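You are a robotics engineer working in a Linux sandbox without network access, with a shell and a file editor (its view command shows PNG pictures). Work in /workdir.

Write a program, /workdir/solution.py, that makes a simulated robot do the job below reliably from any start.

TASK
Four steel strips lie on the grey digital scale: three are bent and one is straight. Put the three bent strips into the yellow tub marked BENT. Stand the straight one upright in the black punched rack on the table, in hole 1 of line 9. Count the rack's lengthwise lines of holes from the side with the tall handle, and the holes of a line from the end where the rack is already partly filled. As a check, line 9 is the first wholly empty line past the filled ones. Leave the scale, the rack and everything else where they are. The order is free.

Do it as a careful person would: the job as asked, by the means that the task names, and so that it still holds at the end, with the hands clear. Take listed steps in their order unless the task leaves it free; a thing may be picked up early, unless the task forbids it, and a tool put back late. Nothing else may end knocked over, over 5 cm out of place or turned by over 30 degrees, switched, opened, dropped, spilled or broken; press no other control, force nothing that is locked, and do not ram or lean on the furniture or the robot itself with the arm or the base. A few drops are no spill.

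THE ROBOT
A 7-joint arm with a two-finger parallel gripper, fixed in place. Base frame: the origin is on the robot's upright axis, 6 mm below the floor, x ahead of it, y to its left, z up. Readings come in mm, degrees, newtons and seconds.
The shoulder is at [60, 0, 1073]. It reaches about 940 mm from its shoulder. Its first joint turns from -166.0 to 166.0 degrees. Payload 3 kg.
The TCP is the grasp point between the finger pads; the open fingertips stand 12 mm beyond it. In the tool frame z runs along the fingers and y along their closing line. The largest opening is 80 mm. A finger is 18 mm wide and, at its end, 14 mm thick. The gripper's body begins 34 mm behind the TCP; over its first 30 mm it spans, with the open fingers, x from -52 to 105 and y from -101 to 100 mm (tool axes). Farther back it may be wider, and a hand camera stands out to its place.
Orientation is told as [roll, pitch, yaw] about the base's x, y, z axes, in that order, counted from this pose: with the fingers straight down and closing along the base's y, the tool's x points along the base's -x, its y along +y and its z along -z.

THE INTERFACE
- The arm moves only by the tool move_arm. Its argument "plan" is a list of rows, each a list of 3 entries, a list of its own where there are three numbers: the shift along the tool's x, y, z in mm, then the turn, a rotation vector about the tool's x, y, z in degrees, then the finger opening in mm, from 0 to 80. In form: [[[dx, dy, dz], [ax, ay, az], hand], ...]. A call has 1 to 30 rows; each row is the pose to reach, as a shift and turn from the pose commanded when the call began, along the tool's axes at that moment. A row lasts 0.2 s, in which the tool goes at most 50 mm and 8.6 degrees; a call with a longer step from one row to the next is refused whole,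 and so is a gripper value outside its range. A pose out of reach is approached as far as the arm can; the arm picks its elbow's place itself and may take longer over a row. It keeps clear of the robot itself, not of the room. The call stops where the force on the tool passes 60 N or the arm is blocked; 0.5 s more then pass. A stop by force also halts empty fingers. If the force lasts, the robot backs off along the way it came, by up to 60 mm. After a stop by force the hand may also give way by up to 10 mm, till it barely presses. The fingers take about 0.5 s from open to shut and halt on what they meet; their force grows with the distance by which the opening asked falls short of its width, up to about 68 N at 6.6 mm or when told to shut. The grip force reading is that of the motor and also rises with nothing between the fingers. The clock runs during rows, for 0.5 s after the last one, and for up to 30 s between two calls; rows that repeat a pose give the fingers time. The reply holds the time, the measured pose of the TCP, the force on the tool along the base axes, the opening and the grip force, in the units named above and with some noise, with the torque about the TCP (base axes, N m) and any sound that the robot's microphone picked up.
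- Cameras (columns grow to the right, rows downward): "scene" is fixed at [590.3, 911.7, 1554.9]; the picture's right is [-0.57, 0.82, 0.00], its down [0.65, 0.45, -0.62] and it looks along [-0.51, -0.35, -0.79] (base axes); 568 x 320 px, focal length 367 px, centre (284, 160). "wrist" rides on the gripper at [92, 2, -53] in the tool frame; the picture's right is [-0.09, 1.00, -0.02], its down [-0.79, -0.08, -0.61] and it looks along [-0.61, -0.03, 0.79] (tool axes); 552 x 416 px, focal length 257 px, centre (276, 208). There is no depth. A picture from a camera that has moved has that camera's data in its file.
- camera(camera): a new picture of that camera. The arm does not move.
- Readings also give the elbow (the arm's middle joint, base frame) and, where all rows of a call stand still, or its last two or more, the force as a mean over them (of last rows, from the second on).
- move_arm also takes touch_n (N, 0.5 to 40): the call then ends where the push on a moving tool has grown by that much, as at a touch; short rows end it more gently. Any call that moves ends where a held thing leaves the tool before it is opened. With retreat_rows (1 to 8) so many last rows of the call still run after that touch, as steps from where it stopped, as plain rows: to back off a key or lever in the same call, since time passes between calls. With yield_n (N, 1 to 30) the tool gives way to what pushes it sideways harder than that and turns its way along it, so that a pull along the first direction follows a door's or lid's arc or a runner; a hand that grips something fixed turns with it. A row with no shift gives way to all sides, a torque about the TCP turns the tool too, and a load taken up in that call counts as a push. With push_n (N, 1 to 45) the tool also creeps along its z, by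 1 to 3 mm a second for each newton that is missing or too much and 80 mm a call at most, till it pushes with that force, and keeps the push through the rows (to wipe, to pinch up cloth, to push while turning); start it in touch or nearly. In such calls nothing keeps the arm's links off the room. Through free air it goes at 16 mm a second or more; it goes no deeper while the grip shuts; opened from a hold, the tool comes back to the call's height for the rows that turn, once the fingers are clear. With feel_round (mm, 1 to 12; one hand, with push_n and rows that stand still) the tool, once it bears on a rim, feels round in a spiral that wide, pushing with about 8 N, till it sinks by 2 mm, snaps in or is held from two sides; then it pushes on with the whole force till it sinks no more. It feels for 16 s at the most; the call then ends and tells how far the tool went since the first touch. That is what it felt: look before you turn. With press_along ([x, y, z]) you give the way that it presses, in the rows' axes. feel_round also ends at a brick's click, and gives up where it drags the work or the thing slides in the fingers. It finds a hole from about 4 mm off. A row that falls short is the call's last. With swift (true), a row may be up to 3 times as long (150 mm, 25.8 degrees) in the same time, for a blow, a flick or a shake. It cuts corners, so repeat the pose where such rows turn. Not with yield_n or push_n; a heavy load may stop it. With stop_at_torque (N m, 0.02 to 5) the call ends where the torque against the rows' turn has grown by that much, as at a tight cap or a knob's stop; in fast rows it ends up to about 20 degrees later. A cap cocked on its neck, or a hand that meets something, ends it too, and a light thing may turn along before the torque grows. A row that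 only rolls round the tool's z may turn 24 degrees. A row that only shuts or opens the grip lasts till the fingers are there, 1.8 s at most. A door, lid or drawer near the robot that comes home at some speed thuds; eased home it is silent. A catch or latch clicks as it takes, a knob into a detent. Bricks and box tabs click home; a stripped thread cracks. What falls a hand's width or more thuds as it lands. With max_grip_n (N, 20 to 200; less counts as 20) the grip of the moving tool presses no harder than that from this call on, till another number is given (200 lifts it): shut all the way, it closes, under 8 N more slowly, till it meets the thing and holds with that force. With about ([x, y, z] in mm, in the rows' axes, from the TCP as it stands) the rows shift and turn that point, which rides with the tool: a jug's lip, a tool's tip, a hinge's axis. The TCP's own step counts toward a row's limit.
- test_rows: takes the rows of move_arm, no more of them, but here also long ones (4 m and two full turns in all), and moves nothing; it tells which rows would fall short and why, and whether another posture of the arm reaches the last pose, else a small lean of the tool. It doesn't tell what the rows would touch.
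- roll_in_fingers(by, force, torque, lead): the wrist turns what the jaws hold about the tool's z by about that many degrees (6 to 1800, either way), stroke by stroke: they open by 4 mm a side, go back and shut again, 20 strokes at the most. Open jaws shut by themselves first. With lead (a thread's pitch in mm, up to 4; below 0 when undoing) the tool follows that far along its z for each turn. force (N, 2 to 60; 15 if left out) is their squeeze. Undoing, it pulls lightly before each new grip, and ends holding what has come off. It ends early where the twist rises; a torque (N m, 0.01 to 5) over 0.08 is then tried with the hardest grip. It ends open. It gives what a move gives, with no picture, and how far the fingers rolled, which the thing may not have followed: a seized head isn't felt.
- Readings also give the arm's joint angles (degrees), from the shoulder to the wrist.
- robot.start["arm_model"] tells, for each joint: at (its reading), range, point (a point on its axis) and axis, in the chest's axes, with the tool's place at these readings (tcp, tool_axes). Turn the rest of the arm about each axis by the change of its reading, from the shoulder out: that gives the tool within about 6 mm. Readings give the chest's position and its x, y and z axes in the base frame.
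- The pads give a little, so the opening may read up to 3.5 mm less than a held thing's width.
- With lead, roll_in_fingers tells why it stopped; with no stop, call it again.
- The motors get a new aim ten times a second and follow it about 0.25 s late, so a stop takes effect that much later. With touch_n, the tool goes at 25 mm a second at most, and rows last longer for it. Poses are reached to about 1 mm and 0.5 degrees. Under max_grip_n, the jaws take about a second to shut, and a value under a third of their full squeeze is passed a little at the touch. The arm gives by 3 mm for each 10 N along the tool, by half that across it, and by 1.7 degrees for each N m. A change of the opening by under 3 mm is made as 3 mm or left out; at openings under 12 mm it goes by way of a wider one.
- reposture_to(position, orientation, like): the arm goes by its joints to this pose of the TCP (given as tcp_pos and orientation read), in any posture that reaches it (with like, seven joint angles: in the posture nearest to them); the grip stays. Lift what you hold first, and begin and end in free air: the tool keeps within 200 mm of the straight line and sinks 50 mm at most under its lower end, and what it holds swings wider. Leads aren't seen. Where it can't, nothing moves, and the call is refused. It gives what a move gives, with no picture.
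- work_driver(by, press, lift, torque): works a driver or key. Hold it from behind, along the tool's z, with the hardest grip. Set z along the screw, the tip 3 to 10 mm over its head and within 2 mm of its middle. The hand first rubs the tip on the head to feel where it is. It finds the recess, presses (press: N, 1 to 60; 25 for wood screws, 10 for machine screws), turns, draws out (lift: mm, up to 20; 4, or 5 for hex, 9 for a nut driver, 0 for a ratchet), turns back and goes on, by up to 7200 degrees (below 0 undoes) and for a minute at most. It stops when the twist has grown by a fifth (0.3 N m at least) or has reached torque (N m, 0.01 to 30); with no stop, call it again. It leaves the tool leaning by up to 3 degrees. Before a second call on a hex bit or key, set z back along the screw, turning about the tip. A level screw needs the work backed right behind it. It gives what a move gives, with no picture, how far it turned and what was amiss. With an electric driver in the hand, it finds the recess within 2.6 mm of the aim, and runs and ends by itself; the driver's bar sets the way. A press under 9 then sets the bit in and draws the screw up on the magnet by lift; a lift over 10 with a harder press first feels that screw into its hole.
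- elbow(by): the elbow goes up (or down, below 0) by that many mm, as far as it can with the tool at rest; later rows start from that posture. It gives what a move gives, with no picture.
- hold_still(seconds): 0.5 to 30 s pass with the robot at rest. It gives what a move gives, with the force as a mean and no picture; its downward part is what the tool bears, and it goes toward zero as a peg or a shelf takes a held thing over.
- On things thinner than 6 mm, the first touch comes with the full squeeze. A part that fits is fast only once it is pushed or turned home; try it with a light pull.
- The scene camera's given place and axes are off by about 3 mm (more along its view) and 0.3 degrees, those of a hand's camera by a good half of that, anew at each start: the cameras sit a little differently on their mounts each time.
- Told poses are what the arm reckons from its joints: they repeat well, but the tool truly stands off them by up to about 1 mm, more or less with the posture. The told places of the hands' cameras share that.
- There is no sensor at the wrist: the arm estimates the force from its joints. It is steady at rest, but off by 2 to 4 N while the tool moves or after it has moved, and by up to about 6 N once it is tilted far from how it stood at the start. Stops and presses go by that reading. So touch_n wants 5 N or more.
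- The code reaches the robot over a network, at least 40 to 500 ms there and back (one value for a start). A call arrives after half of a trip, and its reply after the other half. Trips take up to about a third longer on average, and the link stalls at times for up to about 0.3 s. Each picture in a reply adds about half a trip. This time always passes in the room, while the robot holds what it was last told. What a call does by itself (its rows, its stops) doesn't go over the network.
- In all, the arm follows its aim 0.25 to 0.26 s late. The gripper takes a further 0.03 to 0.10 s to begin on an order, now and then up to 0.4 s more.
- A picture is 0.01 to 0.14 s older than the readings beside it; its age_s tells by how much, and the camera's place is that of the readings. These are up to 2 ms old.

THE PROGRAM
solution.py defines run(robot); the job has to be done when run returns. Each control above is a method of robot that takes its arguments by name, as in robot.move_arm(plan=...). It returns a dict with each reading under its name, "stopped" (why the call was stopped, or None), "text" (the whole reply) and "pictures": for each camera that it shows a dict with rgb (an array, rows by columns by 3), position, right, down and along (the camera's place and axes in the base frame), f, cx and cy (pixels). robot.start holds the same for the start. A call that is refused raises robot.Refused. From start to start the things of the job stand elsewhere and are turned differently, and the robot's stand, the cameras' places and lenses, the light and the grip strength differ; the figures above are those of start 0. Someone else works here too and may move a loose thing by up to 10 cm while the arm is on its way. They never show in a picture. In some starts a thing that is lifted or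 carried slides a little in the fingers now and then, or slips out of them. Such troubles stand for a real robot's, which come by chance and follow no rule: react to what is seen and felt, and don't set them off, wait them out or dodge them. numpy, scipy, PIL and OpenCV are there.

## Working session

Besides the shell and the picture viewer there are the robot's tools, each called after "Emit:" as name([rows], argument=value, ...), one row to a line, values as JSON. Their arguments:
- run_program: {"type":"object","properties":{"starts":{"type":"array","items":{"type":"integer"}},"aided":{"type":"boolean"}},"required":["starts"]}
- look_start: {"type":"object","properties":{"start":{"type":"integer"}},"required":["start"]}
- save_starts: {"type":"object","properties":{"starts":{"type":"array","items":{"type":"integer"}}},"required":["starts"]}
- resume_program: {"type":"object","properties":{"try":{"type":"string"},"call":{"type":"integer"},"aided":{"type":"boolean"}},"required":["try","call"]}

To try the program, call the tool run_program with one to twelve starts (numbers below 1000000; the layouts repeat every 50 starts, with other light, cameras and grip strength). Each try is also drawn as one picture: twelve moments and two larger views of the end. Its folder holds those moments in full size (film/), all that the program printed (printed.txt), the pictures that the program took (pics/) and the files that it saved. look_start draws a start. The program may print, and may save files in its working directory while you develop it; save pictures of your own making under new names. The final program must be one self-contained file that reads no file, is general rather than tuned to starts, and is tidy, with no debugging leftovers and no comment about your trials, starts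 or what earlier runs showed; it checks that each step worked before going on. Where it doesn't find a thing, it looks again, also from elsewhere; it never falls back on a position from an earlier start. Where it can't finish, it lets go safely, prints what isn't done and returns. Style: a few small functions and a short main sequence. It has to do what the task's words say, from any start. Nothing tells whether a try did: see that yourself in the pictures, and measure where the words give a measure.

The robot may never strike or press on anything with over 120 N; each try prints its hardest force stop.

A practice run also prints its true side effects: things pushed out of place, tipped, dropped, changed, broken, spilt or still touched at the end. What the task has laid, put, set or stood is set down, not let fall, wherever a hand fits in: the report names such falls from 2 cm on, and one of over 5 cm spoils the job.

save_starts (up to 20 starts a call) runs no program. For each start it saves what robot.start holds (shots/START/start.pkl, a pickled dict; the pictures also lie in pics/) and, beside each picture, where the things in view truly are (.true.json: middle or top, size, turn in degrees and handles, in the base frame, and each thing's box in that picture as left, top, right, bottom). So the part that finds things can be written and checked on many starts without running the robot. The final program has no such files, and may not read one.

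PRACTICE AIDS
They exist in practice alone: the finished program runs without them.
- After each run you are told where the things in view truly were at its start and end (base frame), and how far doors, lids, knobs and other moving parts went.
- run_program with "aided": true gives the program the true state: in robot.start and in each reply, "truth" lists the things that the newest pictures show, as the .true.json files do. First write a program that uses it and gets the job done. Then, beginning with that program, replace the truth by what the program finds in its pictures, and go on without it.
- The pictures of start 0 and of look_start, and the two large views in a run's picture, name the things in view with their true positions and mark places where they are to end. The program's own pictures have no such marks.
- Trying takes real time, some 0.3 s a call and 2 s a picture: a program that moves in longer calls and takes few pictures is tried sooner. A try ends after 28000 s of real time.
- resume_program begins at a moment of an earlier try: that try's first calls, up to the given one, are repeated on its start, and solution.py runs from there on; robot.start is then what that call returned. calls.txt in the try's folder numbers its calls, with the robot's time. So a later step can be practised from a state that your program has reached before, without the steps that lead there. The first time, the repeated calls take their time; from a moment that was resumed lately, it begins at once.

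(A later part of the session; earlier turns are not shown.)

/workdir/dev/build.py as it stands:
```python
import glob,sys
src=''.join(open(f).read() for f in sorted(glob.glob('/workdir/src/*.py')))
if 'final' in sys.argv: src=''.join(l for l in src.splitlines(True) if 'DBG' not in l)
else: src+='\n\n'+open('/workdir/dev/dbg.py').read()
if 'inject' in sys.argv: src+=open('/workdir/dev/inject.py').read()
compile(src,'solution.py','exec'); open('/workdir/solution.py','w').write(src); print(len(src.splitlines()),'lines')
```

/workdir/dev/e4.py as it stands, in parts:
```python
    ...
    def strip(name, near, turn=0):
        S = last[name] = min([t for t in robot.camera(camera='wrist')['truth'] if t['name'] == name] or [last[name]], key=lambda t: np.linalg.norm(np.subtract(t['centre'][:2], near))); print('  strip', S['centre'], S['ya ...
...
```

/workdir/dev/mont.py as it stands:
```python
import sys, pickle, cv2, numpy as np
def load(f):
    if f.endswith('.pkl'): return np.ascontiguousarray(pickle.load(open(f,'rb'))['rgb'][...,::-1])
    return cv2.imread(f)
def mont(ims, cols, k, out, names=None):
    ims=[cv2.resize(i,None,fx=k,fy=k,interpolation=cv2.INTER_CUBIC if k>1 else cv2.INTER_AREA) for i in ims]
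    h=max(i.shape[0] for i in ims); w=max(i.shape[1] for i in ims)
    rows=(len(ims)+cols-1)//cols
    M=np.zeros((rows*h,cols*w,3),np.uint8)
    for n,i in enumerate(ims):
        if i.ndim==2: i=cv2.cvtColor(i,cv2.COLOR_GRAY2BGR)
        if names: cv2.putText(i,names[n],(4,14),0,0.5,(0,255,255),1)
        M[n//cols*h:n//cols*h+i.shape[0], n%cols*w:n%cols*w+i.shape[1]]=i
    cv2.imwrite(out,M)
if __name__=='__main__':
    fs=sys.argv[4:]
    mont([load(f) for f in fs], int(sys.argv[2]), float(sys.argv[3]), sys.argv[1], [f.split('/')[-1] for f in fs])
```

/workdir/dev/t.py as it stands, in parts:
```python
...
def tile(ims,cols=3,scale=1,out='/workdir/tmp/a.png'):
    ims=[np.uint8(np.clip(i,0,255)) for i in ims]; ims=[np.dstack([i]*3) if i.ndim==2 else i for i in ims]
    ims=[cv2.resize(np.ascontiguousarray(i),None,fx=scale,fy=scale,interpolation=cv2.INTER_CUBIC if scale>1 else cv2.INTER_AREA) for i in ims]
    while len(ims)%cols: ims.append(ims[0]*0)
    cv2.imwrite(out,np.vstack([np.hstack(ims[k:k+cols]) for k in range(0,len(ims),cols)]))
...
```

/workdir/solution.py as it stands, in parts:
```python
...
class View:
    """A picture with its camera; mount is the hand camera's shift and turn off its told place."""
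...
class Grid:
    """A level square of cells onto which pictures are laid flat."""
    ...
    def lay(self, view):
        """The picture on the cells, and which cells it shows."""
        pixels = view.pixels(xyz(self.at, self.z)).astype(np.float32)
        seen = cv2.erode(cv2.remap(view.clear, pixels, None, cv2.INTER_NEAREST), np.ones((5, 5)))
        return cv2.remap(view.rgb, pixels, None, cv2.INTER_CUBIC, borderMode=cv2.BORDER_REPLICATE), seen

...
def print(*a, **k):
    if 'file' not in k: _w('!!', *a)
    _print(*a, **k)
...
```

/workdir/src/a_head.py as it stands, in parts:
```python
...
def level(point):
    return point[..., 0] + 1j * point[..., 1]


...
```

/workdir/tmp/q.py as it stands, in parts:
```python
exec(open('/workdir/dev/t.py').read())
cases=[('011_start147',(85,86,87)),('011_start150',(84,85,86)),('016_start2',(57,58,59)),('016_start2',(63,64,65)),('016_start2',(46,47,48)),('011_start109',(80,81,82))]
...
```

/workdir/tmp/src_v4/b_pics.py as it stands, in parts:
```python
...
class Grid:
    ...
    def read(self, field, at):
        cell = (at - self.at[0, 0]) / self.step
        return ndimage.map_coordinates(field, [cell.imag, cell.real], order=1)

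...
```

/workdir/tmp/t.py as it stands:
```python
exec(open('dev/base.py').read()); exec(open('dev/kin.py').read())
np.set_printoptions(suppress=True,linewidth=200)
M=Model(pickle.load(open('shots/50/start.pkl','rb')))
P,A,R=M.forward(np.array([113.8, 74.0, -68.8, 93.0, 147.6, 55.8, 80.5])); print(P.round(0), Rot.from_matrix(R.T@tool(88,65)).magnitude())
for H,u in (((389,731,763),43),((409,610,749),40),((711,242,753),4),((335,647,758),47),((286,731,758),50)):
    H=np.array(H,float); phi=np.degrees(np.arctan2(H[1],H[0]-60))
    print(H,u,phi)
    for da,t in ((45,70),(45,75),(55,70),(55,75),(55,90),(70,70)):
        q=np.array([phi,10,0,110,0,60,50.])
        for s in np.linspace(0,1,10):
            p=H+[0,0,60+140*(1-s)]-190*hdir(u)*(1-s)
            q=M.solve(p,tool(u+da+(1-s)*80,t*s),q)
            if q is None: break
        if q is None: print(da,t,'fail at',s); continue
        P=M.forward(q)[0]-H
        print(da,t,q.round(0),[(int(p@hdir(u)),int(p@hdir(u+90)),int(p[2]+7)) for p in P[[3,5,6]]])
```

Emit:
run_program(starts=[10,7,1057,1160], aided=true)

```text
start 10: the simulator could not run this start; take another

start 7: the program crashed; ended at 24 s after 16 calls; force stops 0; side effects: none; picture: runs/046_start7/film.png
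truly, at the start (base frame, mm): fallen strip middle [214.0, 533.0, 764.0], turned -82.0 degrees; next free hole in row nine top [395.0, 581.0, 752.0], turned 41.0 degrees; bent strip middle [269.0, 421.0, 764.0], turned 129.0 degrees; reject tub middle [53.0, 675.0, 770.0], turned 147.0 degrees; bent strip middle [191.0, 468.0, 764.0], turned -124.0 degrees; bent strip middle [273.0, 492.0, 764.0], turned -166.0 degrees; digital scale tare button middle [140.0, 492.0, 764.0], slid to -0.0 (shut 0.0, open 2.0)
truly, at the end (base frame, mm): fallen strip middle [214.0, 533.0, 764.0], turned -82.0 degrees; next free hole in row nine top [395.0, 581.0, 752.0], turned 41.0 degrees; bent strip middle [269.0, 421.0, 764.0], turned 129.0 degrees; reject tub middle [53.0, 675.0, 770.0], turned 147.0 degrees; bent strip middle [191.0, 468.0, 764.0], turned -124.0 degrees; bent strip middle [273.0, 492.0, 764.0], turned -166.0 degrees; digital scale middle [241.0, 480.0, 754.0], turned -129.0 degrees; digital scale tare button middle [140.0, 492.0, 764.0], slid to -0.0 (shut 0.0, open 2.0); steel strip middle [295.0, 607.0, 759.0], turned 156.0 degrees; steel strip middle [298.0, 586.0, 750.0], turned 163.0 degrees; steel strip middle [306.0, 601.0, 757.0], turned -177.0 degrees; steel strip middle [370.0, 609.0, 784.0], turned -105.0 degrees; steel strip middle [304.0, 581.0, 746.0], turned 160.0 degrees; steel strip middle [305.0, 587.0, 747.0], turned 174.0 degrees; steel strip middle [358.0, 627.0, 784.0], turned -107.0 degrees; steel strip middle [381.0, 606.0, 784.0], turned -106.0 degrees
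truly, parts that move: digital scale tare button slides from 0 (shut) to 2 (open) mm: -0 at the start, -0 to -0 on the way, -0 at the end
   unhook [52.3, -45.0, 58.9, 144.4, 40.5, 68.8, 84.6] 0.0
   reposture [53.1, -46.7, 66.8, 126.0, 38.3, 64.0, 87.9] 1.5 None 0.0
   reposture [53.9, -49.5, 74.4, 108.5, 37.3, 59.0, 89.8] 3.6 None 0.0
   reposture [54.2, -53.5, 81.7, 90.0, 37.2, 55.2, 92.0] 4.8 None 0.0
   reposture [54.9, -55.4, 89.6, 71.8, 35.5, 50.5, 94.5] 6.1 None 0.0
   reposture [53.1, -50.7, 67.7, 65.7, 25.3, 37.4, 82.3] 7.5 None 0.0
   reposture [51.1, -47.3, 45.1, 59.3, 16.2, 24.5, 70.1] 8.9 None 0.0
   reposture [47.7, -43.9, 22.5, 52.2, 8.0, 12.1, 58.1] 11.0 None 0.0
   reposture [45.5, -39.9, 0.3, 44.7, -0.4, 0.4, 44.5] 12.4 None 0.0
   reposture [43.4, -33.8, 0.4, 66.2, 2.3, 16.1, 43.7] 14.5 None 0.0
   reposture [43.4, -27.5, 1.0, 87.3, 1.1, 32.8, 44.6] 16.6 None 0.0
   reposture [43.4, -21.3, 1.3, 108.8, 0.6, 48.7, 44.8] 18.7 None 0.0
   reposture [45.1, -15.2, -0.2, 130.2, -0.1, 64.9, 44.9] 20.1 None 0.0
   figure 0.63 0.6 -0.52 0.39
   scale 0.63
go [240.7, 477.4, 1032.2, 219.9, 16.0] 7  err [-0.2, 1.4, 1.0] F [-1.1, -0.8, 0.6] w 80.0 q [57, 4, 10, 117, 7, 73, 25] t 24.1 
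snap 0 24
   figure 0.52 0.44 -2.5 0.36
   scale 0.52
   scale at 241.91 483.18 50.99 759.33

Traceback (most recent call last):
  File "solution.py", line 1205, in run
    raise SystemError('experiment')
SystemError: experiment

start 1057: the program crashed; ended at 6 s after 3 calls; force stops 0; side effects: none; picture: runs/046_start1057/film.png
truly, at the start (base frame, mm): fallen strip middle [214.0, 533.0, 764.0], turned -82.0 degrees; next free hole in row nine top [395.0, 581.0, 752.0], turned 41.0 degrees; bent strip middle [269.0, 421.0, 764.0], turned 129.0 degrees; reject tub middle [53.0, 675.0, 770.0], turned 147.0 degrees; bent strip middle [191.0, 468.0, 764.0], turned -124.0 degrees; bent strip middle [273.0, 492.0, 764.0], turned -166.0 degrees; digital scale tare button middle [140.0, 492.0, 764.0], slid to -0.0 (shut 0.0, open 2.0); steel strip middle [-61.0, 797.0, 746.0], turned 39.0 degrees
truly, at the end (base frame, mm): fallen strip middle [214.0, 533.0, 764.0], turned -82.0 degrees; next free hole in row nine top [395.0, 581.0, 752.0], turned 41.0 degrees; bent strip middle [269.0, 421.0, 764.0], turned 129.0 degrees; reject tub middle [53.0, 675.0, 770.0], turned 147.0 degrees; bent strip middle [191.0, 468.0, 764.0], turned -124.0 degrees; bent strip middle [273.0, 492.0, 764.0], turned -166.0 degrees; digital scale middle [241.0, 480.0, 754.0], turned -129.0 degrees; steel strip middle [370.0, 609.0, 784.0], turned -105.0 degrees; digital scale tare button middle [140.0, 492.0, 764.0], slid to -0.0 (shut 0.0, open 2.0); steel strip middle [358.0, 627.0, 784.0], turned -107.0 degrees; steel strip middle [381.0, 606.0, 784.0], turned -106.0 degrees; steel strip middle [293.0, 606.0, 758.0], turned 164.0 degrees; steel strip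 middle [305.0, 596.0, 755.0], turned 178.0 degrees; steel strip middle [298.0, 586.0, 750.0], turned 163.0 degrees; steel strip middle [356.0, 635.0, 784.0], turned -107.0 degrees; steel strip middle [306.0, 598.0, 754.0], turned 177.0 degrees
truly, parts that move: digital scale tare button slides from 0 (shut) to 2 (open) mm: -0 at the start, -0 to -0 on the way, -0 at the end
   figure 0.66 0.64 -0.1 0.43
   scale 0.66
go [258.1, 501.0, 1039.5, 219.4, 16.0] 12  err [-0.2, -0.6, -0.1] F [-1.5, 0.9, -0.3] w 79.9 q [61, 8, 6, 110, 6, 76, 25] t 5.6 
snap 0 8
   figure 0.55 0.46 -2.14 0.42
   scale 0.55
   scale at 240.94 480.94 50.83 760.52

Traceback (most recent call last):
  File "solution.py", line 1205, in run
    raise SystemError('experiment')
SystemError: experiment

start 1160: the simulator could not run this start; take another
```

```bash
cd /workdir; python3 dev/build.py final; python3 -m pyflakes solution.py 2>&1 | head; grep -n "DBG\|open(\|pickle" solution.py; awk 'length>120' solution.py | head; sed -n '/^def reposture/,/^class Arm/p' solution.py
```

```text
1150 lines
python3.13: No module named pyflakes
def reposture(robot, joints):
    """Go to a posture and give the readings there; None if the arm finds no way."""
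    tcp, tool = pose_at(robot.start, joints)
    orientation = Rotation.from_matrix(tool * [-1, 1, -1]).as_euler("xyz", degrees=True)
    with suppress(robot.Refused):
        return robot.reposture_to(position=tcp.tolist(), orientation=orientation.tolist(), like=list(joints))


def unhook(robot):
    """If the robot's own mast bars the arm's way to the front, go round it. Gives the newest readings."""
    reply, joints = robot.start, robot.start["joint angles"]
    way = row(*pose_at(robot.start, joints), *pose_at(robot.start, IN_FRONT), 80)
    if "robot's body" not in robot.test_rows(plan=[way])["text"]:
        return reply
    direct = reposture(robot, IN_FRONT)
    if direct:
        return direct
    for leg in ((joints, ASIDE), (ASIDE, OVERHEAD), (OVERHEAD, IN_FRONT)):
        for posture in np.linspace(*leg, 5)[1:].tolist():
            reply = reposture(robot, posture) or reply
    return reply


class Arm:
```

Emit:
run_program(starts=[10])

```text
start 10: the simulator could not run this start; take another
```

Emit:
run_program(starts=[22,23,24,25])

```text
start 22: the simulator could not run this start; take another

start 23: the simulator could not run this start; take another

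start 24: the simulator could not run this start; take another

start 25: the simulator could not run this start; take another
```

Emit:
run_program(starts=[26])

```text
start 26: the simulator could not run this start; take another
```

Emit:
run_program(starts=[26])

```text
start 26: the simulator could not run this start; take another
```

Emit:
run_program(starts=[28,29,30,31,32,33,34,35,36,38,39,41])

```text
start 28: the simulator could not run this start; take another

start 29: the simulator could not run this start; take another

start 30: the simulator could not run this start; take another

start 31: the simulator could not run this start; take another

start 32: the program ran to its end; ended at 234 s after 131 calls; force stops 0; side effects: none; picture: runs/051_start32/film.png
truly, at the start (base frame, mm): fallen strip middle [275.0, 518.0, 767.0], turned 123.0 degrees; next free hole in row nine top [312.0, 666.0, 755.0], turned 50.0 degrees; bent strip middle [243.0, 479.0, 767.0], turned -26.0 degrees; reject tub middle [27.0, 651.0, 773.0], turned 47.0 degrees; bent strip middle [198.0, 422.0, 767.0], turned 133.0 degrees; digital scale middle [168.0, 532.0, 757.0], turned -132.0 degrees
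truly, at the end (base frame, mm): fallen strip middle [312.0, 666.0, 787.0], turned -61.0 degrees; next free hole in row nine top [312.0, 666.0, 755.0], turned 50.0 degrees; bent strip middle [12.0, 633.0, 753.0], turned -26.0 degrees; reject tub middle [27.0, 651.0, 773.0], turned 47.0 degrees; bent strip middle [28.0, 648.0, 753.0], turned -31.0 degrees; bent strip middle [44.0, 666.0, 753.0], turned 130.0 degrees; steel strip middle [327.0, 697.0, 787.0], turned 17.0 degrees; steel strip middle [318.0, 688.0, 787.0], turned -98.0 degrees; steel strip middle [334.0, 707.0, 787.0], turned 83.0 degrees; steel strip middle [313.0, 697.0, 787.0], turned -163.0 degrees; steel strip middle [324.0, 708.0, 787.0], turned -163.0 degrees; steel strip middle [308.0, 688.0, 787.0], turned 17.0 degrees; steel strip middle [330.0, 716.0, 787.0], turned 83.0 degrees; steel strip middle [312.0, 709.0, 787.0], turned 17.0 degrees; steel strip middle [320.0, 718.0, 787.0], turned 140.0 degrees; steel strip middle [301.0, 700.0, 787.0], turned -40.0 degrees
truly, parts that move: digital scale tare button slides from 0 (shut) to 2 (open) mm: -0 at the start, -0 to -0 on the way, -0 at the end

start 33: the program ran to its end; ended at 256 s after 135 calls; force stops 0; side effects: none; picture: runs/051_start33/film.png
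truly, at the start (base frame, mm): fallen strip middle [257.0, 511.0, 770.0], turned -52.0 degrees; next free hole in row nine top [408.0, 676.0, 758.0], turned 41.0 degrees; bent strip middle [231.0, 467.0, 770.0], turned 7.0 degrees; reject tub middle [131.0, 706.0, 776.0], turned 38.0 degrees; bent strip middle [224.0, 589.0, 770.0], turned 6.0 degrees; bent strip middle [303.0, 599.0, 770.0], turned 5.0 degrees; digital scale tare button middle [148.0, 600.0, 770.0], slid to -0.0 (shut 0.0, open 2.0); digital scale middle [244.0, 567.0, 760.0], turned -141.0 degrees
truly, at the end (base frame, mm): fallen strip middle [409.0, 678.0, 790.0], turned 76.0 degrees; next free hole in row nine top [408.0, 676.0, 758.0], turned 41.0 degrees; reject tub middle [131.0, 706.0, 776.0], turned 38.0 degrees; steel strip middle [417.0, 697.0, 790.0], turned -107.0 degrees; steel strip middle [428.0, 705.0, 790.0], turned 8.0 degrees; steel strip middle [407.0, 700.0, 790.0], turned 8.0 degrees; steel strip middle [436.0, 714.0, 790.0], turned 74.0 degrees; steel strip middle [413.0, 707.0, 790.0], turned -172.0 degrees; steel strip middle [426.0, 716.0, 790.0], turned -172.0 degrees; steel strip middle [394.0, 692.0, 790.0], turned -49.0 degrees; steel strip middle [434.0, 723.0, 790.0], turned 74.0 degrees; steel strip middle [415.0, 719.0, 790.0], turned 8.0 degrees; steel strip middle [402.0, 712.0, 790.0], turned -49.0 degrees; steel strip middle [393.0, 701.0, 790.0], turned -106.0 degrees; steel strip middle [424.0, 726.0, 790.0], turned 131.0 degrees; steel strip middle [445.0, 733.0, 790.0], turned -172.0 degrees
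truly, parts that move: digital scale tare button slides from 0 (shut) to 2 (open) mm: -0 at the start, -0 to -0 on the way, -0 at the end

start 34: the simulator could not run this start; take another

start 35: the program ran to its end; ended at 292 s after 151 calls; force stops 0; side effects: none; picture: runs/051_start35/film.png
truly, at the start (base frame, mm): fallen strip middle [314.0, 513.0, 769.0], turned -167.0 degrees; next free hole in row nine top [389.0, 650.0, 757.0], turned 44.0 degrees; bent strip middle [214.0, 597.0, 769.0], turned -29.0 degrees; reject tub middle [-1.0, 690.0, 775.0], turned -26.0 degrees; bent strip middle [167.0, 520.0, 769.0], turned -141.0 degrees; bent strip middle [236.0, 505.0, 769.0], turned -137.0 degrees
truly, at the end (base frame, mm): fallen strip middle [389.0, 652.0, 789.0], turned 78.0 degrees; next free hole in row nine top [389.0, 650.0, 757.0], turned 44.0 degrees; bent strip middle [0.0, 690.0, 756.0], turned -28.0 degrees; reject tub middle [-1.0, 690.0, 775.0], turned -26.0 degrees; bent strip middle [21.0, 679.0, 755.0], turned -142.0 degrees; bent strip middle [-21.0, 702.0, 757.0], turned -138.0 degrees; steel strip middle [396.0, 672.0, 789.0], turned -103.0 degrees; steel strip middle [407.0, 680.0, 789.0], turned 12.0 degrees; steel strip middle [386.0, 673.0, 789.0], turned 12.0 degrees; steel strip middle [392.0, 681.0, 789.0], turned -168.0 degrees; steel strip middle [414.0, 690.0, 789.0], turned 78.0 degrees; steel strip middle [404.0, 691.0, 789.0], turned -168.0 degrees; steel strip middle [374.0, 665.0, 789.0], turned -46.0 degrees; steel strip middle [381.0, 685.0, 789.0], turned -46.0 degrees; steel strip middle [393.0, 694.0, 789.0], turned 12.0 degrees; steel strip middle [373.0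, 674.0, 789.0], turned -102.0 degrees
truly, parts that move: digital scale tare button slides from 0 (shut) to 2 (open) mm: -0 at the start, -0 to -0 on the way, -0 at the end
A step didn't work: the strip slipped out of the fingers.

start 36: the program ran to its end; ended at 283 s after 150 calls; force stops 0; side effects: none; picture: runs/051_start36/film.png
truly, at the start (base frame, mm): fallen strip middle [201.0, 580.0, 772.0], turned 56.0 degrees; next free hole in row nine top [346.0, 703.0, 760.0], turned 48.0 degrees; bent strip middle [246.0, 508.0, 772.0], turned 69.0 degrees; reject tub middle [14.0, 692.0, 778.0], turned 135.0 degrees; bent strip middle [233.0, 627.0, 772.0], turned 11.0 degrees; bent strip middle [253.0, 564.0, 772.0], turned -157.0 degrees; digital scale middle [191.0, 576.0, 762.0], turned -137.0 degrees; digital scale tare button middle [92.0, 601.0, 772.0], slid to -0.0 (shut 0.0, open 2.0); steel strip middle [293.0, 647.0, 754.0], turned 124.0 degrees; steel strip middle [291.0, 654.0, 756.0], turned 127.0 degrees; steel strip middle [255.0, 697.0, 754.0], turned -179.0 degrees; steel strip middle [254.0, 711.0, 765.0], turned -169.0 degrees; steel strip middle [243.0, 715.0, 767.0], turned 164.0 degrees; steel strip middle [330.0, 717.0, 792.0], turned -42.0 degrees; steel strip middle [255.0, 711.0, 763.0], turned -171.0 degrees; steel strip middle [254.0, 711.0, 759.0], turned 176.0 degrees
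truly, at the end (base frame, mm): fallen strip middle [346.0, 701.0, 792.0], turned 90.0 degrees; next free hole in row nine top [346.0, 703.0, 760.0], turned 48.0 degrees; bent strip middle [-4.0, 709.0, 758.0], turned 71.0 degrees; reject tub middle [14.0, 692.0, 778.0], turned 135.0 degrees; bent strip middle [33.0, 675.0, 758.0], turned 11.0 degrees; bent strip middle [15.0, 691.0, 760.0], turned 56.0 degrees; steel strip middle [352.0, 725.0, 792.0], turned -100.0 degrees; steel strip middle [342.0, 726.0, 792.0], turned 16.0 degrees; steel strip middle [362.0, 733.0, 792.0], turned 16.0 degrees; steel strip middle [347.0, 734.0, 792.0], turned -164.0 degrees; steel strip middle [330.0, 717.0, 792.0], turned -42.0 degrees; steel strip middle [328.0, 726.0, 792.0], turned -98.0 degrees; steel strip middle [336.0, 737.0, 792.0], turned -42.0 degrees; steel strip middle [359.0, 745.0, 792.0], turned -164.0 degrees; steel strip middle [369.0, 744.0, 792.0], turned 81.0 degrees; steel strip middle [347.0, 746.0, 792.0], turned 16.0 degrees
truly, parts that move: digital scale tare button slides from 0 (shut) to 2 (open) mm: -0 at the start, -0 to -0 on the way, -0 at the end

start 38: the program ran to its end; ended at 272 s after 152 calls; force stops 0; side effects: none; picture: runs/051_start38/film.png
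truly, at the start (base frame, mm): fallen strip middle [138.0, 594.0, 771.0], turned -46.0 degrees; next free hole in row nine top [325.0, 705.0, 759.0], turned 51.0 degrees; bent strip middle [212.0, 518.0, 771.0], turned -27.0 degrees; reject tub middle [-9.0, 691.0, 777.0], turned 144.0 degrees; bent strip middle [140.0, 536.0, 771.0], turned 90.0 degrees; bent strip middle [84.0, 565.0, 771.0], turned -164.0 degrees; digital scale middle [167.0, 562.0, 761.0], turned -131.0 degrees; steel strip middle [273.0, 661.0, 753.0], turned -156.0 degrees; digital scale tare button middle [66.0, 578.0, 771.0], slid to -0.0 (shut 0.0, open 2.0); steel strip middle [268.0, 674.0, 755.0], turned -149.0 degrees; steel strip middle [256.0, 677.0, 755.0], turned -146.0 degrees; steel strip middle [261.0, 676.0, 753.0], turned -178.0 degrees; steel strip middle [309.0, 718.0, 791.0], turned -39.0 degrees; steel strip middle [236.0, 688.0, 753.0], turned 172.0 degrees; steel strip middle [229.0, 692.0, 757.0], turned 174.0 degrees; steel strip middle [320.0, 727.0, 791.0], turned 18.0 degrees
truly, at the end (base frame, mm): fallen strip middle [326.0, 707.0, 791.0], turned 93.0 degrees; next free hole in row nine top [325.0, 705.0, 759.0], turned 51.0 degrees; bent strip middle [-8.0, 692.0, 759.0], turned -22.0 degrees; reject tub middle [-9.0, 691.0, 777.0], turned 144.0 degrees; bent strip middle [10.0, 678.0, 757.0], turned 91.0 degrees; bent strip middle [-32.0, 709.0, 759.0], turned 64.0 degrees; steel strip middle [330.0, 727.0, 791.0], turned -97.0 degrees; steel strip middle [340.0, 736.0, 791.0], turned 18.0 degrees; steel strip middle [320.0, 727.0, 791.0], turned 18.0 degrees; steel strip middle [309.0, 718.0, 791.0], turned -39.0 degrees; steel strip middle [325.0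, 736.0, 791.0], turned -162.0 degrees; steel strip middle [347.0, 747.0, 791.0], turned 84.0 degrees; steel strip middle [307.0, 727.0, 791.0], turned -96.0 degrees; steel strip middle [336.0, 747.0, 791.0], turned -162.0 degrees; steel strip middle [314.0, 739.0, 791.0], turned -39.0 degrees; steel strip middle [325.0, 748.0, 791.0], turned 18.0 degrees
truly, parts that move: digital scale tare button slides from 0 (shut) to 2 (open) mm: -0 at the start, -0 to -0 on the way, -0 at the end

start 39: the program ran to its end; ended at 230 s after 131 calls; force stops 0; side effects: none; picture: runs/051_start39/film.png
truly, at the start (base frame, mm): fallen strip middle [180.0, 464.0, 762.0], turned -150.0 degrees; next free hole in row nine top [380.0, 646.0, 750.0], turned 43.0 degrees; bent strip middle [262.0, 521.0, 762.0], turned 143.0 degrees; reject tub middle [106.0, 672.0, 768.0], turned 39.0 degrees; bent strip middle [232.0, 467.0, 762.0], turned -46.0 degrees; bent strip middle [191.0, 547.0, 762.0], turned 168.0 degrees; digital scale tare button middle [114.0, 544.0, 762.0], slid to -0.0 (shut 0.0, open 2.0); digital scale middle [213.0, 522.0, 752.0], turned -135.0 degrees; steel strip middle [291.0, 617.0, 744.0], turned 150.0 degrees; steel strip middle [286.0, 623.0, 746.0], turned 153.0 degrees
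truly, at the end (base frame, mm): fallen strip middle [380.0, 647.0, 782.0], turned -98.0 degrees; next free hole in row nine top [380.0, 646.0, 750.0], turned 43.0 degrees; bent strip middle [88.0, 658.0, 748.0], turned 141.0 degrees; reject tub middle [106.0, 672.0, 768.0], turned 39.0 degrees; steel strip middle [398.0, 675.0, 782.0], turned 11.0 degrees; steel strip middle [387.0, 668.0, 782.0], turned -104.0 degrees; steel strip middle [406.0, 685.0, 782.0], turned 77.0 degrees; steel strip middle [383.0, 677.0, 782.0], turned -169.0 degrees; steel strip middle [377.0, 669.0, 782.0], turned 11.0 degrees; steel strip middle [396.0, 687.0, 782.0], turned -169.0 degrees; steel strip middle [403.0, 694.0, 782.0], turned 77.0 degrees; steel strip middle [384.0, 689.0, 782.0], turned 11.0 degrees; steel strip middle [372.0, 681.0, 782.0], turned -47.0 degrees; steel strip middle [365.0, 661.0, 782.0], turned -47.0 degrees; steel strip middle [393.0, 697.0, 782.0], turned 133.0 degrees; steel strip middle [364.0, 670.0, 782.0], turned -103.0 degrees
truly, parts that move: digital scale tare button slides from 0 (shut) to 2 (open) mm: -0 at the start, -0 to -0 on the way, -0 at the end

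start 41: the program ran to its end; ended at 238 s after 128 calls; force stops 0; side effects: none; picture: runs/051_start41/film.png
truly, at the start (base frame, mm): fallen strip middle [203.0, 564.0, 769.0], turned -126.0 degrees; next free hole in row nine top [274.0, 686.0, 757.0], turned 53.0 degrees; bent strip middle [107.0, 497.0, 769.0], turned -64.0 degrees; reject tub middle [-13.0, 651.0, 775.0], turned 51.0 degrees; bent strip middle [100.0, 592.0, 769.0], turned 117.0 degrees; bent strip middle [168.0, 575.0, 769.0], turned -13.0 degrees; digital scale tare button middle [29.0, 555.0, 769.0], slid to -0.0 (shut 0.0, open 2.0); digital scale middle [130.0, 540.0, 759.0], turned -131.0 degrees
truly, at the end (base frame, mm): fallen strip middle [274.0, 688.0, 789.0], turned 90.0 degrees; next free hole in row nine top [274.0, 686.0, 757.0], turned 53.0 degrees; steel strip middle [278.0, 708.0, 789.0], turned -94.0 degrees; steel strip middle [268.0, 708.0, 789.0], turned 21.0 degrees; steel strip middle [287.0, 718.0, 789.0], turned 21.0 degrees; steel strip middle [272.0, 717.0, 789.0], turned -159.0 degrees; steel strip middle [257.0, 698.0, 789.0], turned -37.0 degrees; steel strip middle [254.0, 707.0, 789.0], turned -93.0 degrees; steel strip middle [283.0, 729.0, 789.0], turned -159.0 degrees; steel strip middle [261.0, 719.0, 789.0], turned -37.0 degrees; steel strip middle [293.0, 729.0, 789.0], turned 87.0 degrees; steel strip middle [271.0, 729.0, 789.0], turned 21.0 degrees; steel strip middle [289.0, 737.0, 789.0], turned 87.0 degrees; steel strip middle [278.0, 738.0, 789.0], turned 143.0 degrees; steel strip middle [249.0, 720.0, 789.0], turned 143.0 degrees; steel strip middle [243.0, 708.0, 789.0], turned -93.0 degrees
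truly, parts that move: digital scale tare button slides from 0 (shut) to 2 (open) mm: -0 at the start, -0 to -0 on the way, -0 at the end
```

```bash
cd /workdir; ls runs/051_start33/pics | head -8; ls runs/051_start33/pics | wc -l; cat runs/051_start33/pics/$(ls runs/051_start33/pics | grep json | sed -n 4p) | head -c 700; cat > dev/chk.py <<'E'
"""usage: chk.py run:x:y ...   last hand-camera picture from over the tub, and the last one of the scale."""
exec(open('/workdir/dev/t.py').read())
ims=[]
for a in sys.argv[1:]:
    run,x,y=a.split(':'); tub=complex(float(x),float(y)); best=None
    for f in sorted(glob.glob(f'/workdir/runs/{run}/pics/*wrist.json')):
        j=json.load(open(f)); p=np.array(j['position'])
        if abs(level(p)-tub)<125 and p[2]<950: best=f
    im=cv2.imread(best[:-4]+'png'); cv2.putText(im,run+' '+best[-14:-11],(5,18),0,0.6,(0,0,255),2); ims.append(cv2.resize(im,(552,416)))
tile(ims,min(3,len(ims)),1)
E
python3 dev/chk.py 051_start33:131:706 051_start39:106:672 051_start41:-13:651
```

```text
000_scene.json
000_scene.png
000_wrist.json
000_wrist.png
003_wrist.json
003_wrist.png
006_wrist.json
006_wrist.png
72
{"position": [335.3, 608.1, 1027.2], "right": [-0.5123, 0.8571, 0.0547], "down": [0.7807, 0.4383, 0.4453], "along": [0.3577, 0.2707, -0.8937], "f": 246.5, "cx": 276.0, "cy": 208.0, "age_s": 0.021}
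```

View /workdir/tmp/a.png

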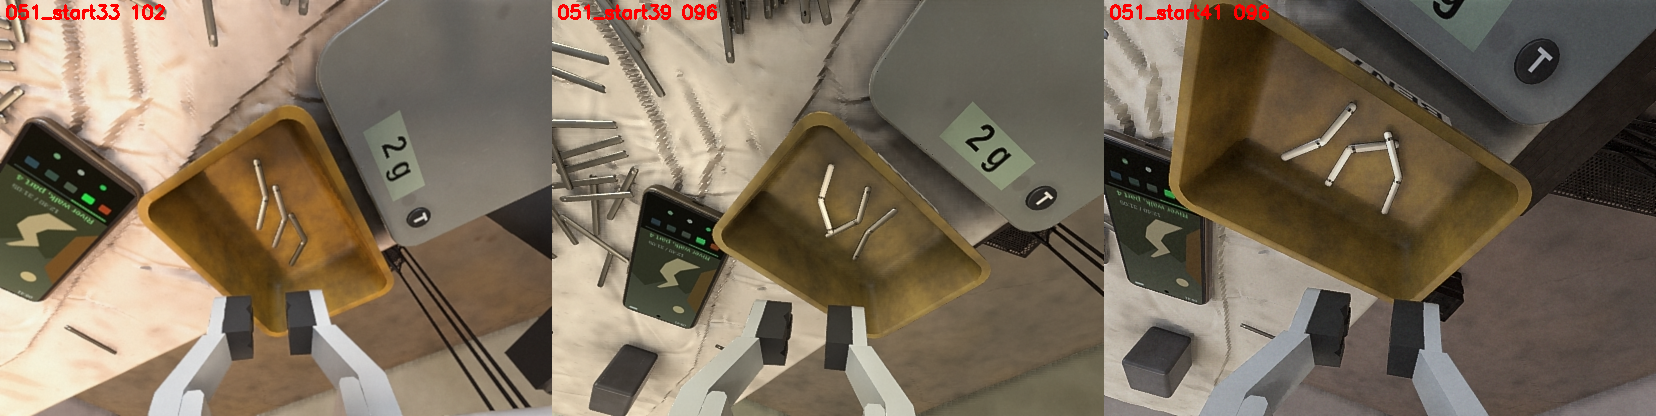

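Emit:
run_program(starts=[42,43,44,45,46,48,49,13,14,15,19,21])

```text
start 42: the simulator could not run this start; take another

start 43: the simulator could not run this start; take another

start 44: the program ran to its end; ended at 222 s after 131 calls; force stops 0; side effects: none; picture: runs/052_start44/film.png
truly, at the start (base frame, mm): fallen strip middle [212.0, 631.0, 770.0], turned -120.0 degrees; next free hole in row nine top [329.0, 726.0, 758.0], turned 51.0 degrees; bent strip middle [252.0, 588.0, 770.0], turned 50.0 degrees; reject tub middle [-2.0, 736.0, 776.0], turned -32.0 degrees; bent strip middle [154.0, 590.0, 770.0], turned -91.0 degrees; bent strip middle [225.0, 538.0, 770.0], turned 109.0 degrees; digital scale tare button middle [83.0, 604.0, 770.0], slid to -0.0 (shut 0.0, open 2.0)
truly, at the end (base frame, mm): fallen strip middle [330.0, 726.0, 790.0], turned -98.0 degrees; next free hole in row nine top [329.0, 726.0, 758.0], turned 51.0 degrees; bent strip middle [-1.0, 734.0, 757.0], turned 50.0 degrees; reject tub middle [-2.0, 736.0, 776.0], turned -32.0 degrees; bent strip middle [-31.0, 752.0, 756.0], turned -94.0 degrees; bent strip middle [16.0, 724.0, 756.0], turned 109.0 degrees; steel strip middle [334.0, 748.0, 790.0], turned -97.0 degrees; steel strip middle [344.0, 758.0, 790.0], turned 18.0 degrees; steel strip middle [324.0, 749.0, 790.0], turned 18.0 degrees; steel strip middle [313.0, 739.0, 790.0], turned -39.0 degrees; steel strip middle [329.0, 758.0, 790.0], turned -162.0 degrees; steel strip middle [350.0, 768.0, 790.0], turned 84.0 degrees; steel strip middle [340.0, 769.0, 790.0], turned -162.0 degrees; steel strip middle [310.0, 748.0, 790.0], turned -96.0 degrees; steel strip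 middle [318.0, 760.0, 790.0], turned -39.0 degrees; steel strip middle [328.0, 770.0, 790.0], turned 18.0 degrees
truly, parts that move: digital scale tare button slides from 0 (shut) to 2 (open) mm: -0 at the start, -0 to -0 on the way, -0 at the end

start 45: the program ran to its end; ended at 319 s after 184 calls; force stops 0; side effects: none; picture: runs/052_start45/film.png
truly, at the start (base frame, mm): fallen strip middle [577.0, 392.0, 765.0], turned -61.0 degrees; next free hole in row nine top [747.0, 330.0, 753.0], turned 6.0 degrees; bent strip middle [495.0, 267.0, 765.0], turned -118.0 degrees; reject tub middle [454.0, 601.0, 771.0], turned -103.0 degrees; bent strip middle [618.0, 262.0, 765.0], turned 51.0 degrees; bent strip middle [512.0, 365.0, 765.0], turned 112.0 degrees; digital scale tare button middle [481.0, 429.0, 765.0], slid to -0.0 (shut 0.0, open 2.0); digital scale middle [542.0, 347.0, 755.0], turned -176.0 degrees; steel strip middle [666.0, 366.0, 751.0], turned 108.0 degrees; steel strip middle [665.0, 358.0, 747.0], turned 105.0 degrees
truly, at the end (base frame, mm): fallen strip middle [748.0, 331.0, 785.0], turned 45.0 degrees; next free hole in row nine top [747.0, 330.0, 753.0], turned 6.0 degrees; bent strip middle [450.0, 580.0, 751.0], turned -168.0 degrees; reject tub middle [454.0, 601.0, 771.0], turned -103.0 degrees; bent strip middle [462.0, 621.0, 753.0], turned 40.0 degrees; bent strip middle [457.0, 605.0, 752.0], turned 67.0 degrees; steel strip middle [766.0, 343.0, 785.0], turned -141.0 degrees; steel strip middle [759.0, 350.0, 785.0], turned -26.0 degrees; steel strip middle [779.0, 343.0, 785.0], turned -26.0 degrees; steel strip middle [768.0, 353.0, 785.0], turned 154.0 degrees; steel strip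 middle [744.0, 351.0, 785.0], turned -84.0 degrees; steel strip middle [749.0, 359.0, 785.0], turned -140.0 degrees; steel strip middle [762.0, 363.0, 785.0], turned -84.0 degrees; steel strip middle [784.0, 353.0, 785.0], turned 154.0 degrees; steel strip middle [777.0, 362.0, 785.0], turned -26.0 degrees; steel strip middle [791.0, 346.0, 785.0], turned 40.0 degrees
truly, parts that move: digital scale tare button slides from 0 (shut) to 2 (open) mm: -0 at the start, -0 to -0 on the way, -0 at the end
A step didn't work: the strip slipped out of the fingers.
A step didn't work: the strip slipped out of the fingers.

start 46: the simulator could not run this start; take another

start 48: the simulator could not run this start; take another

start 49: the program ran to its end; ended at 260 s after 130 calls; force stops 0; side effects: none; picture: runs/052_start49/film.png
truly, at the start (base frame, mm): fallen strip middle [217.0, 445.0, 766.0], turned -89.0 degrees; next free hole in row nine top [362.0, 635.0, 754.0], turned 45.0 degrees; bent strip middle [200.0, 600.0, 766.0], turned -126.0 degrees; reject tub middle [78.0, 652.0, 772.0], turned 37.0 degrees; bent strip middle [259.0, 462.0, 766.0], turned 144.0 degrees; bent strip middle [187.0, 521.0, 766.0], turned 168.0 degrees
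truly, at the end (base frame, mm): fallen strip middle [362.0, 636.0, 786.0], turned 89.0 degrees; next free hole in row nine top [362.0, 635.0, 754.0], turned 45.0 degrees; bent strip middle [60.0, 641.0, 753.0], turned -131.0 degrees; reject tub middle [78.0, 652.0, 772.0], turned 37.0 degrees; bent strip middle [99.0, 668.0, 752.0], turned 144.0 degrees; bent strip middle [78.0, 652.0, 752.0], turned 165.0 degrees; steel strip middle [369.0, 657.0, 786.0], turned -102.0 degrees; steel strip middle [379.0, 665.0, 786.0], turned 13.0 degrees; steel strip middle [359.0, 658.0, 786.0], turned 13.0 degrees; steel strip middle [365.0, 666.0, 786.0], turned -167.0 degrees; steel strip middle [347.0, 649.0, 786.0], turned -44.0 degrees; steel strip middle [387.0, 675.0, 786.0], turned 79.0 degrees; steel strip middle [377.0, 676.0, 786.0], turned -167.0 degrees; steel strip middle [345.0, 658.0, 786.0], turned -101.0 degrees; steel strip middle [354.0, 670.0, 786.0], turned -45.0 degrees; steel strip middle [365.0, 678.0, 786.0], turned 13.0 degrees
truly, parts that move: digital scale tare button slides from 0 (shut) to 2 (open) mm: -0 at the start, -0 to -0 on the way, -0 at the end

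start 13: the simulator could not run this start; take another

start 14: the simulator could not run this start; take another

start 15: the simulator could not run this start; take another

start 19: the simulator could not run this start; take another

start 21: the simulator could not run this start; take another
```

```bash
cd /workdir; cmp solution.py runs/052_start45/solution.py && cmp solution.py runs/051_start32/solution.py && echo same; python3 - <<'E'
import ast,re
s=open('solution.py').read(); t=ast.parse(s)
names=[n.name for n in ast.walk(t) if isinstance(n,(ast.FunctionDef,ast.ClassDef))]+[x.id for n in t.body if isinstance(n,ast.Assign) for x in ast.walk(n.targets[0]) if isinstance(x,ast.Name)]+[a.asname or a.name for n in t.body if isinstance(n,(ast.Import,ast.ImportFrom)) for a in n.names]
print('unused',[n for n in names if len(re.findall(r'\b'+n+r'\b',s))<2])
print([l.strip() for l in s.splitlines() if re.search(r'DBG|truth|open\(|trial|debug|pickle|start \d',l)])
exec(open('dev/t.py').read())
ims=[]
for run,c,z in (('051_start35',235+535j,769),('052_start45',542+347j,765)):
    P=[]
    for f in sorted(glob.glob(f'runs/{run}/pics/*wrist.json')):
        j={k:np.array(v) for k,v in json.load(open(f)).items()}; j['rgb']=cv2.imread(f[:-4]+'png')[...,::-1]
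        hit=level(j['position']+j['along']*(z-j['position'][2])/j['along'][2])
        P.append((int(f[-14:-11]),j,abs(hit-c)<70 and 150<j['position'][2]-z<250))
    for a,b,d in zip(P,P[1:],P[2:]):
        if a[2] and b[2] and d[2]:
            im=np.ascontiguousarray(Grid(c,z,140,1).lay(View(b[1]))[0][::-1,:,::-1]); cv2.putText(im,f'{run[4:]} call {b[0]}',(4,16),0,0.5,(0,0,255),2); ims.append(im)
tile(ims,6,1)
E
```

```text
same
unused ['run']
[]
```

View /workdir/tmp/a.png

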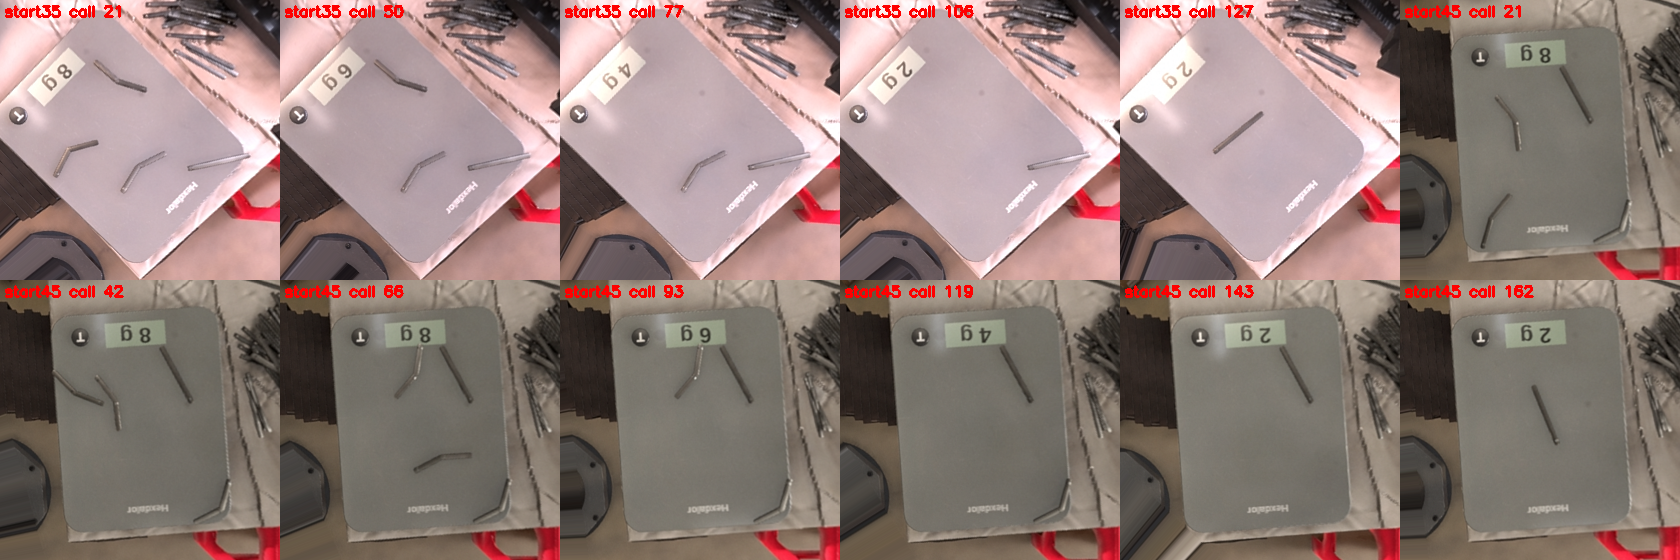

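Emit:
run_program(starts=[10], aided=true)

```text
start 10: the simulator could not run this start; take another
```

Emit:
run_program(starts=[10,7], aided=true)

```text
start 10: the simulator could not run this start; take another

start 7: the simulator could not run this start; take another
```

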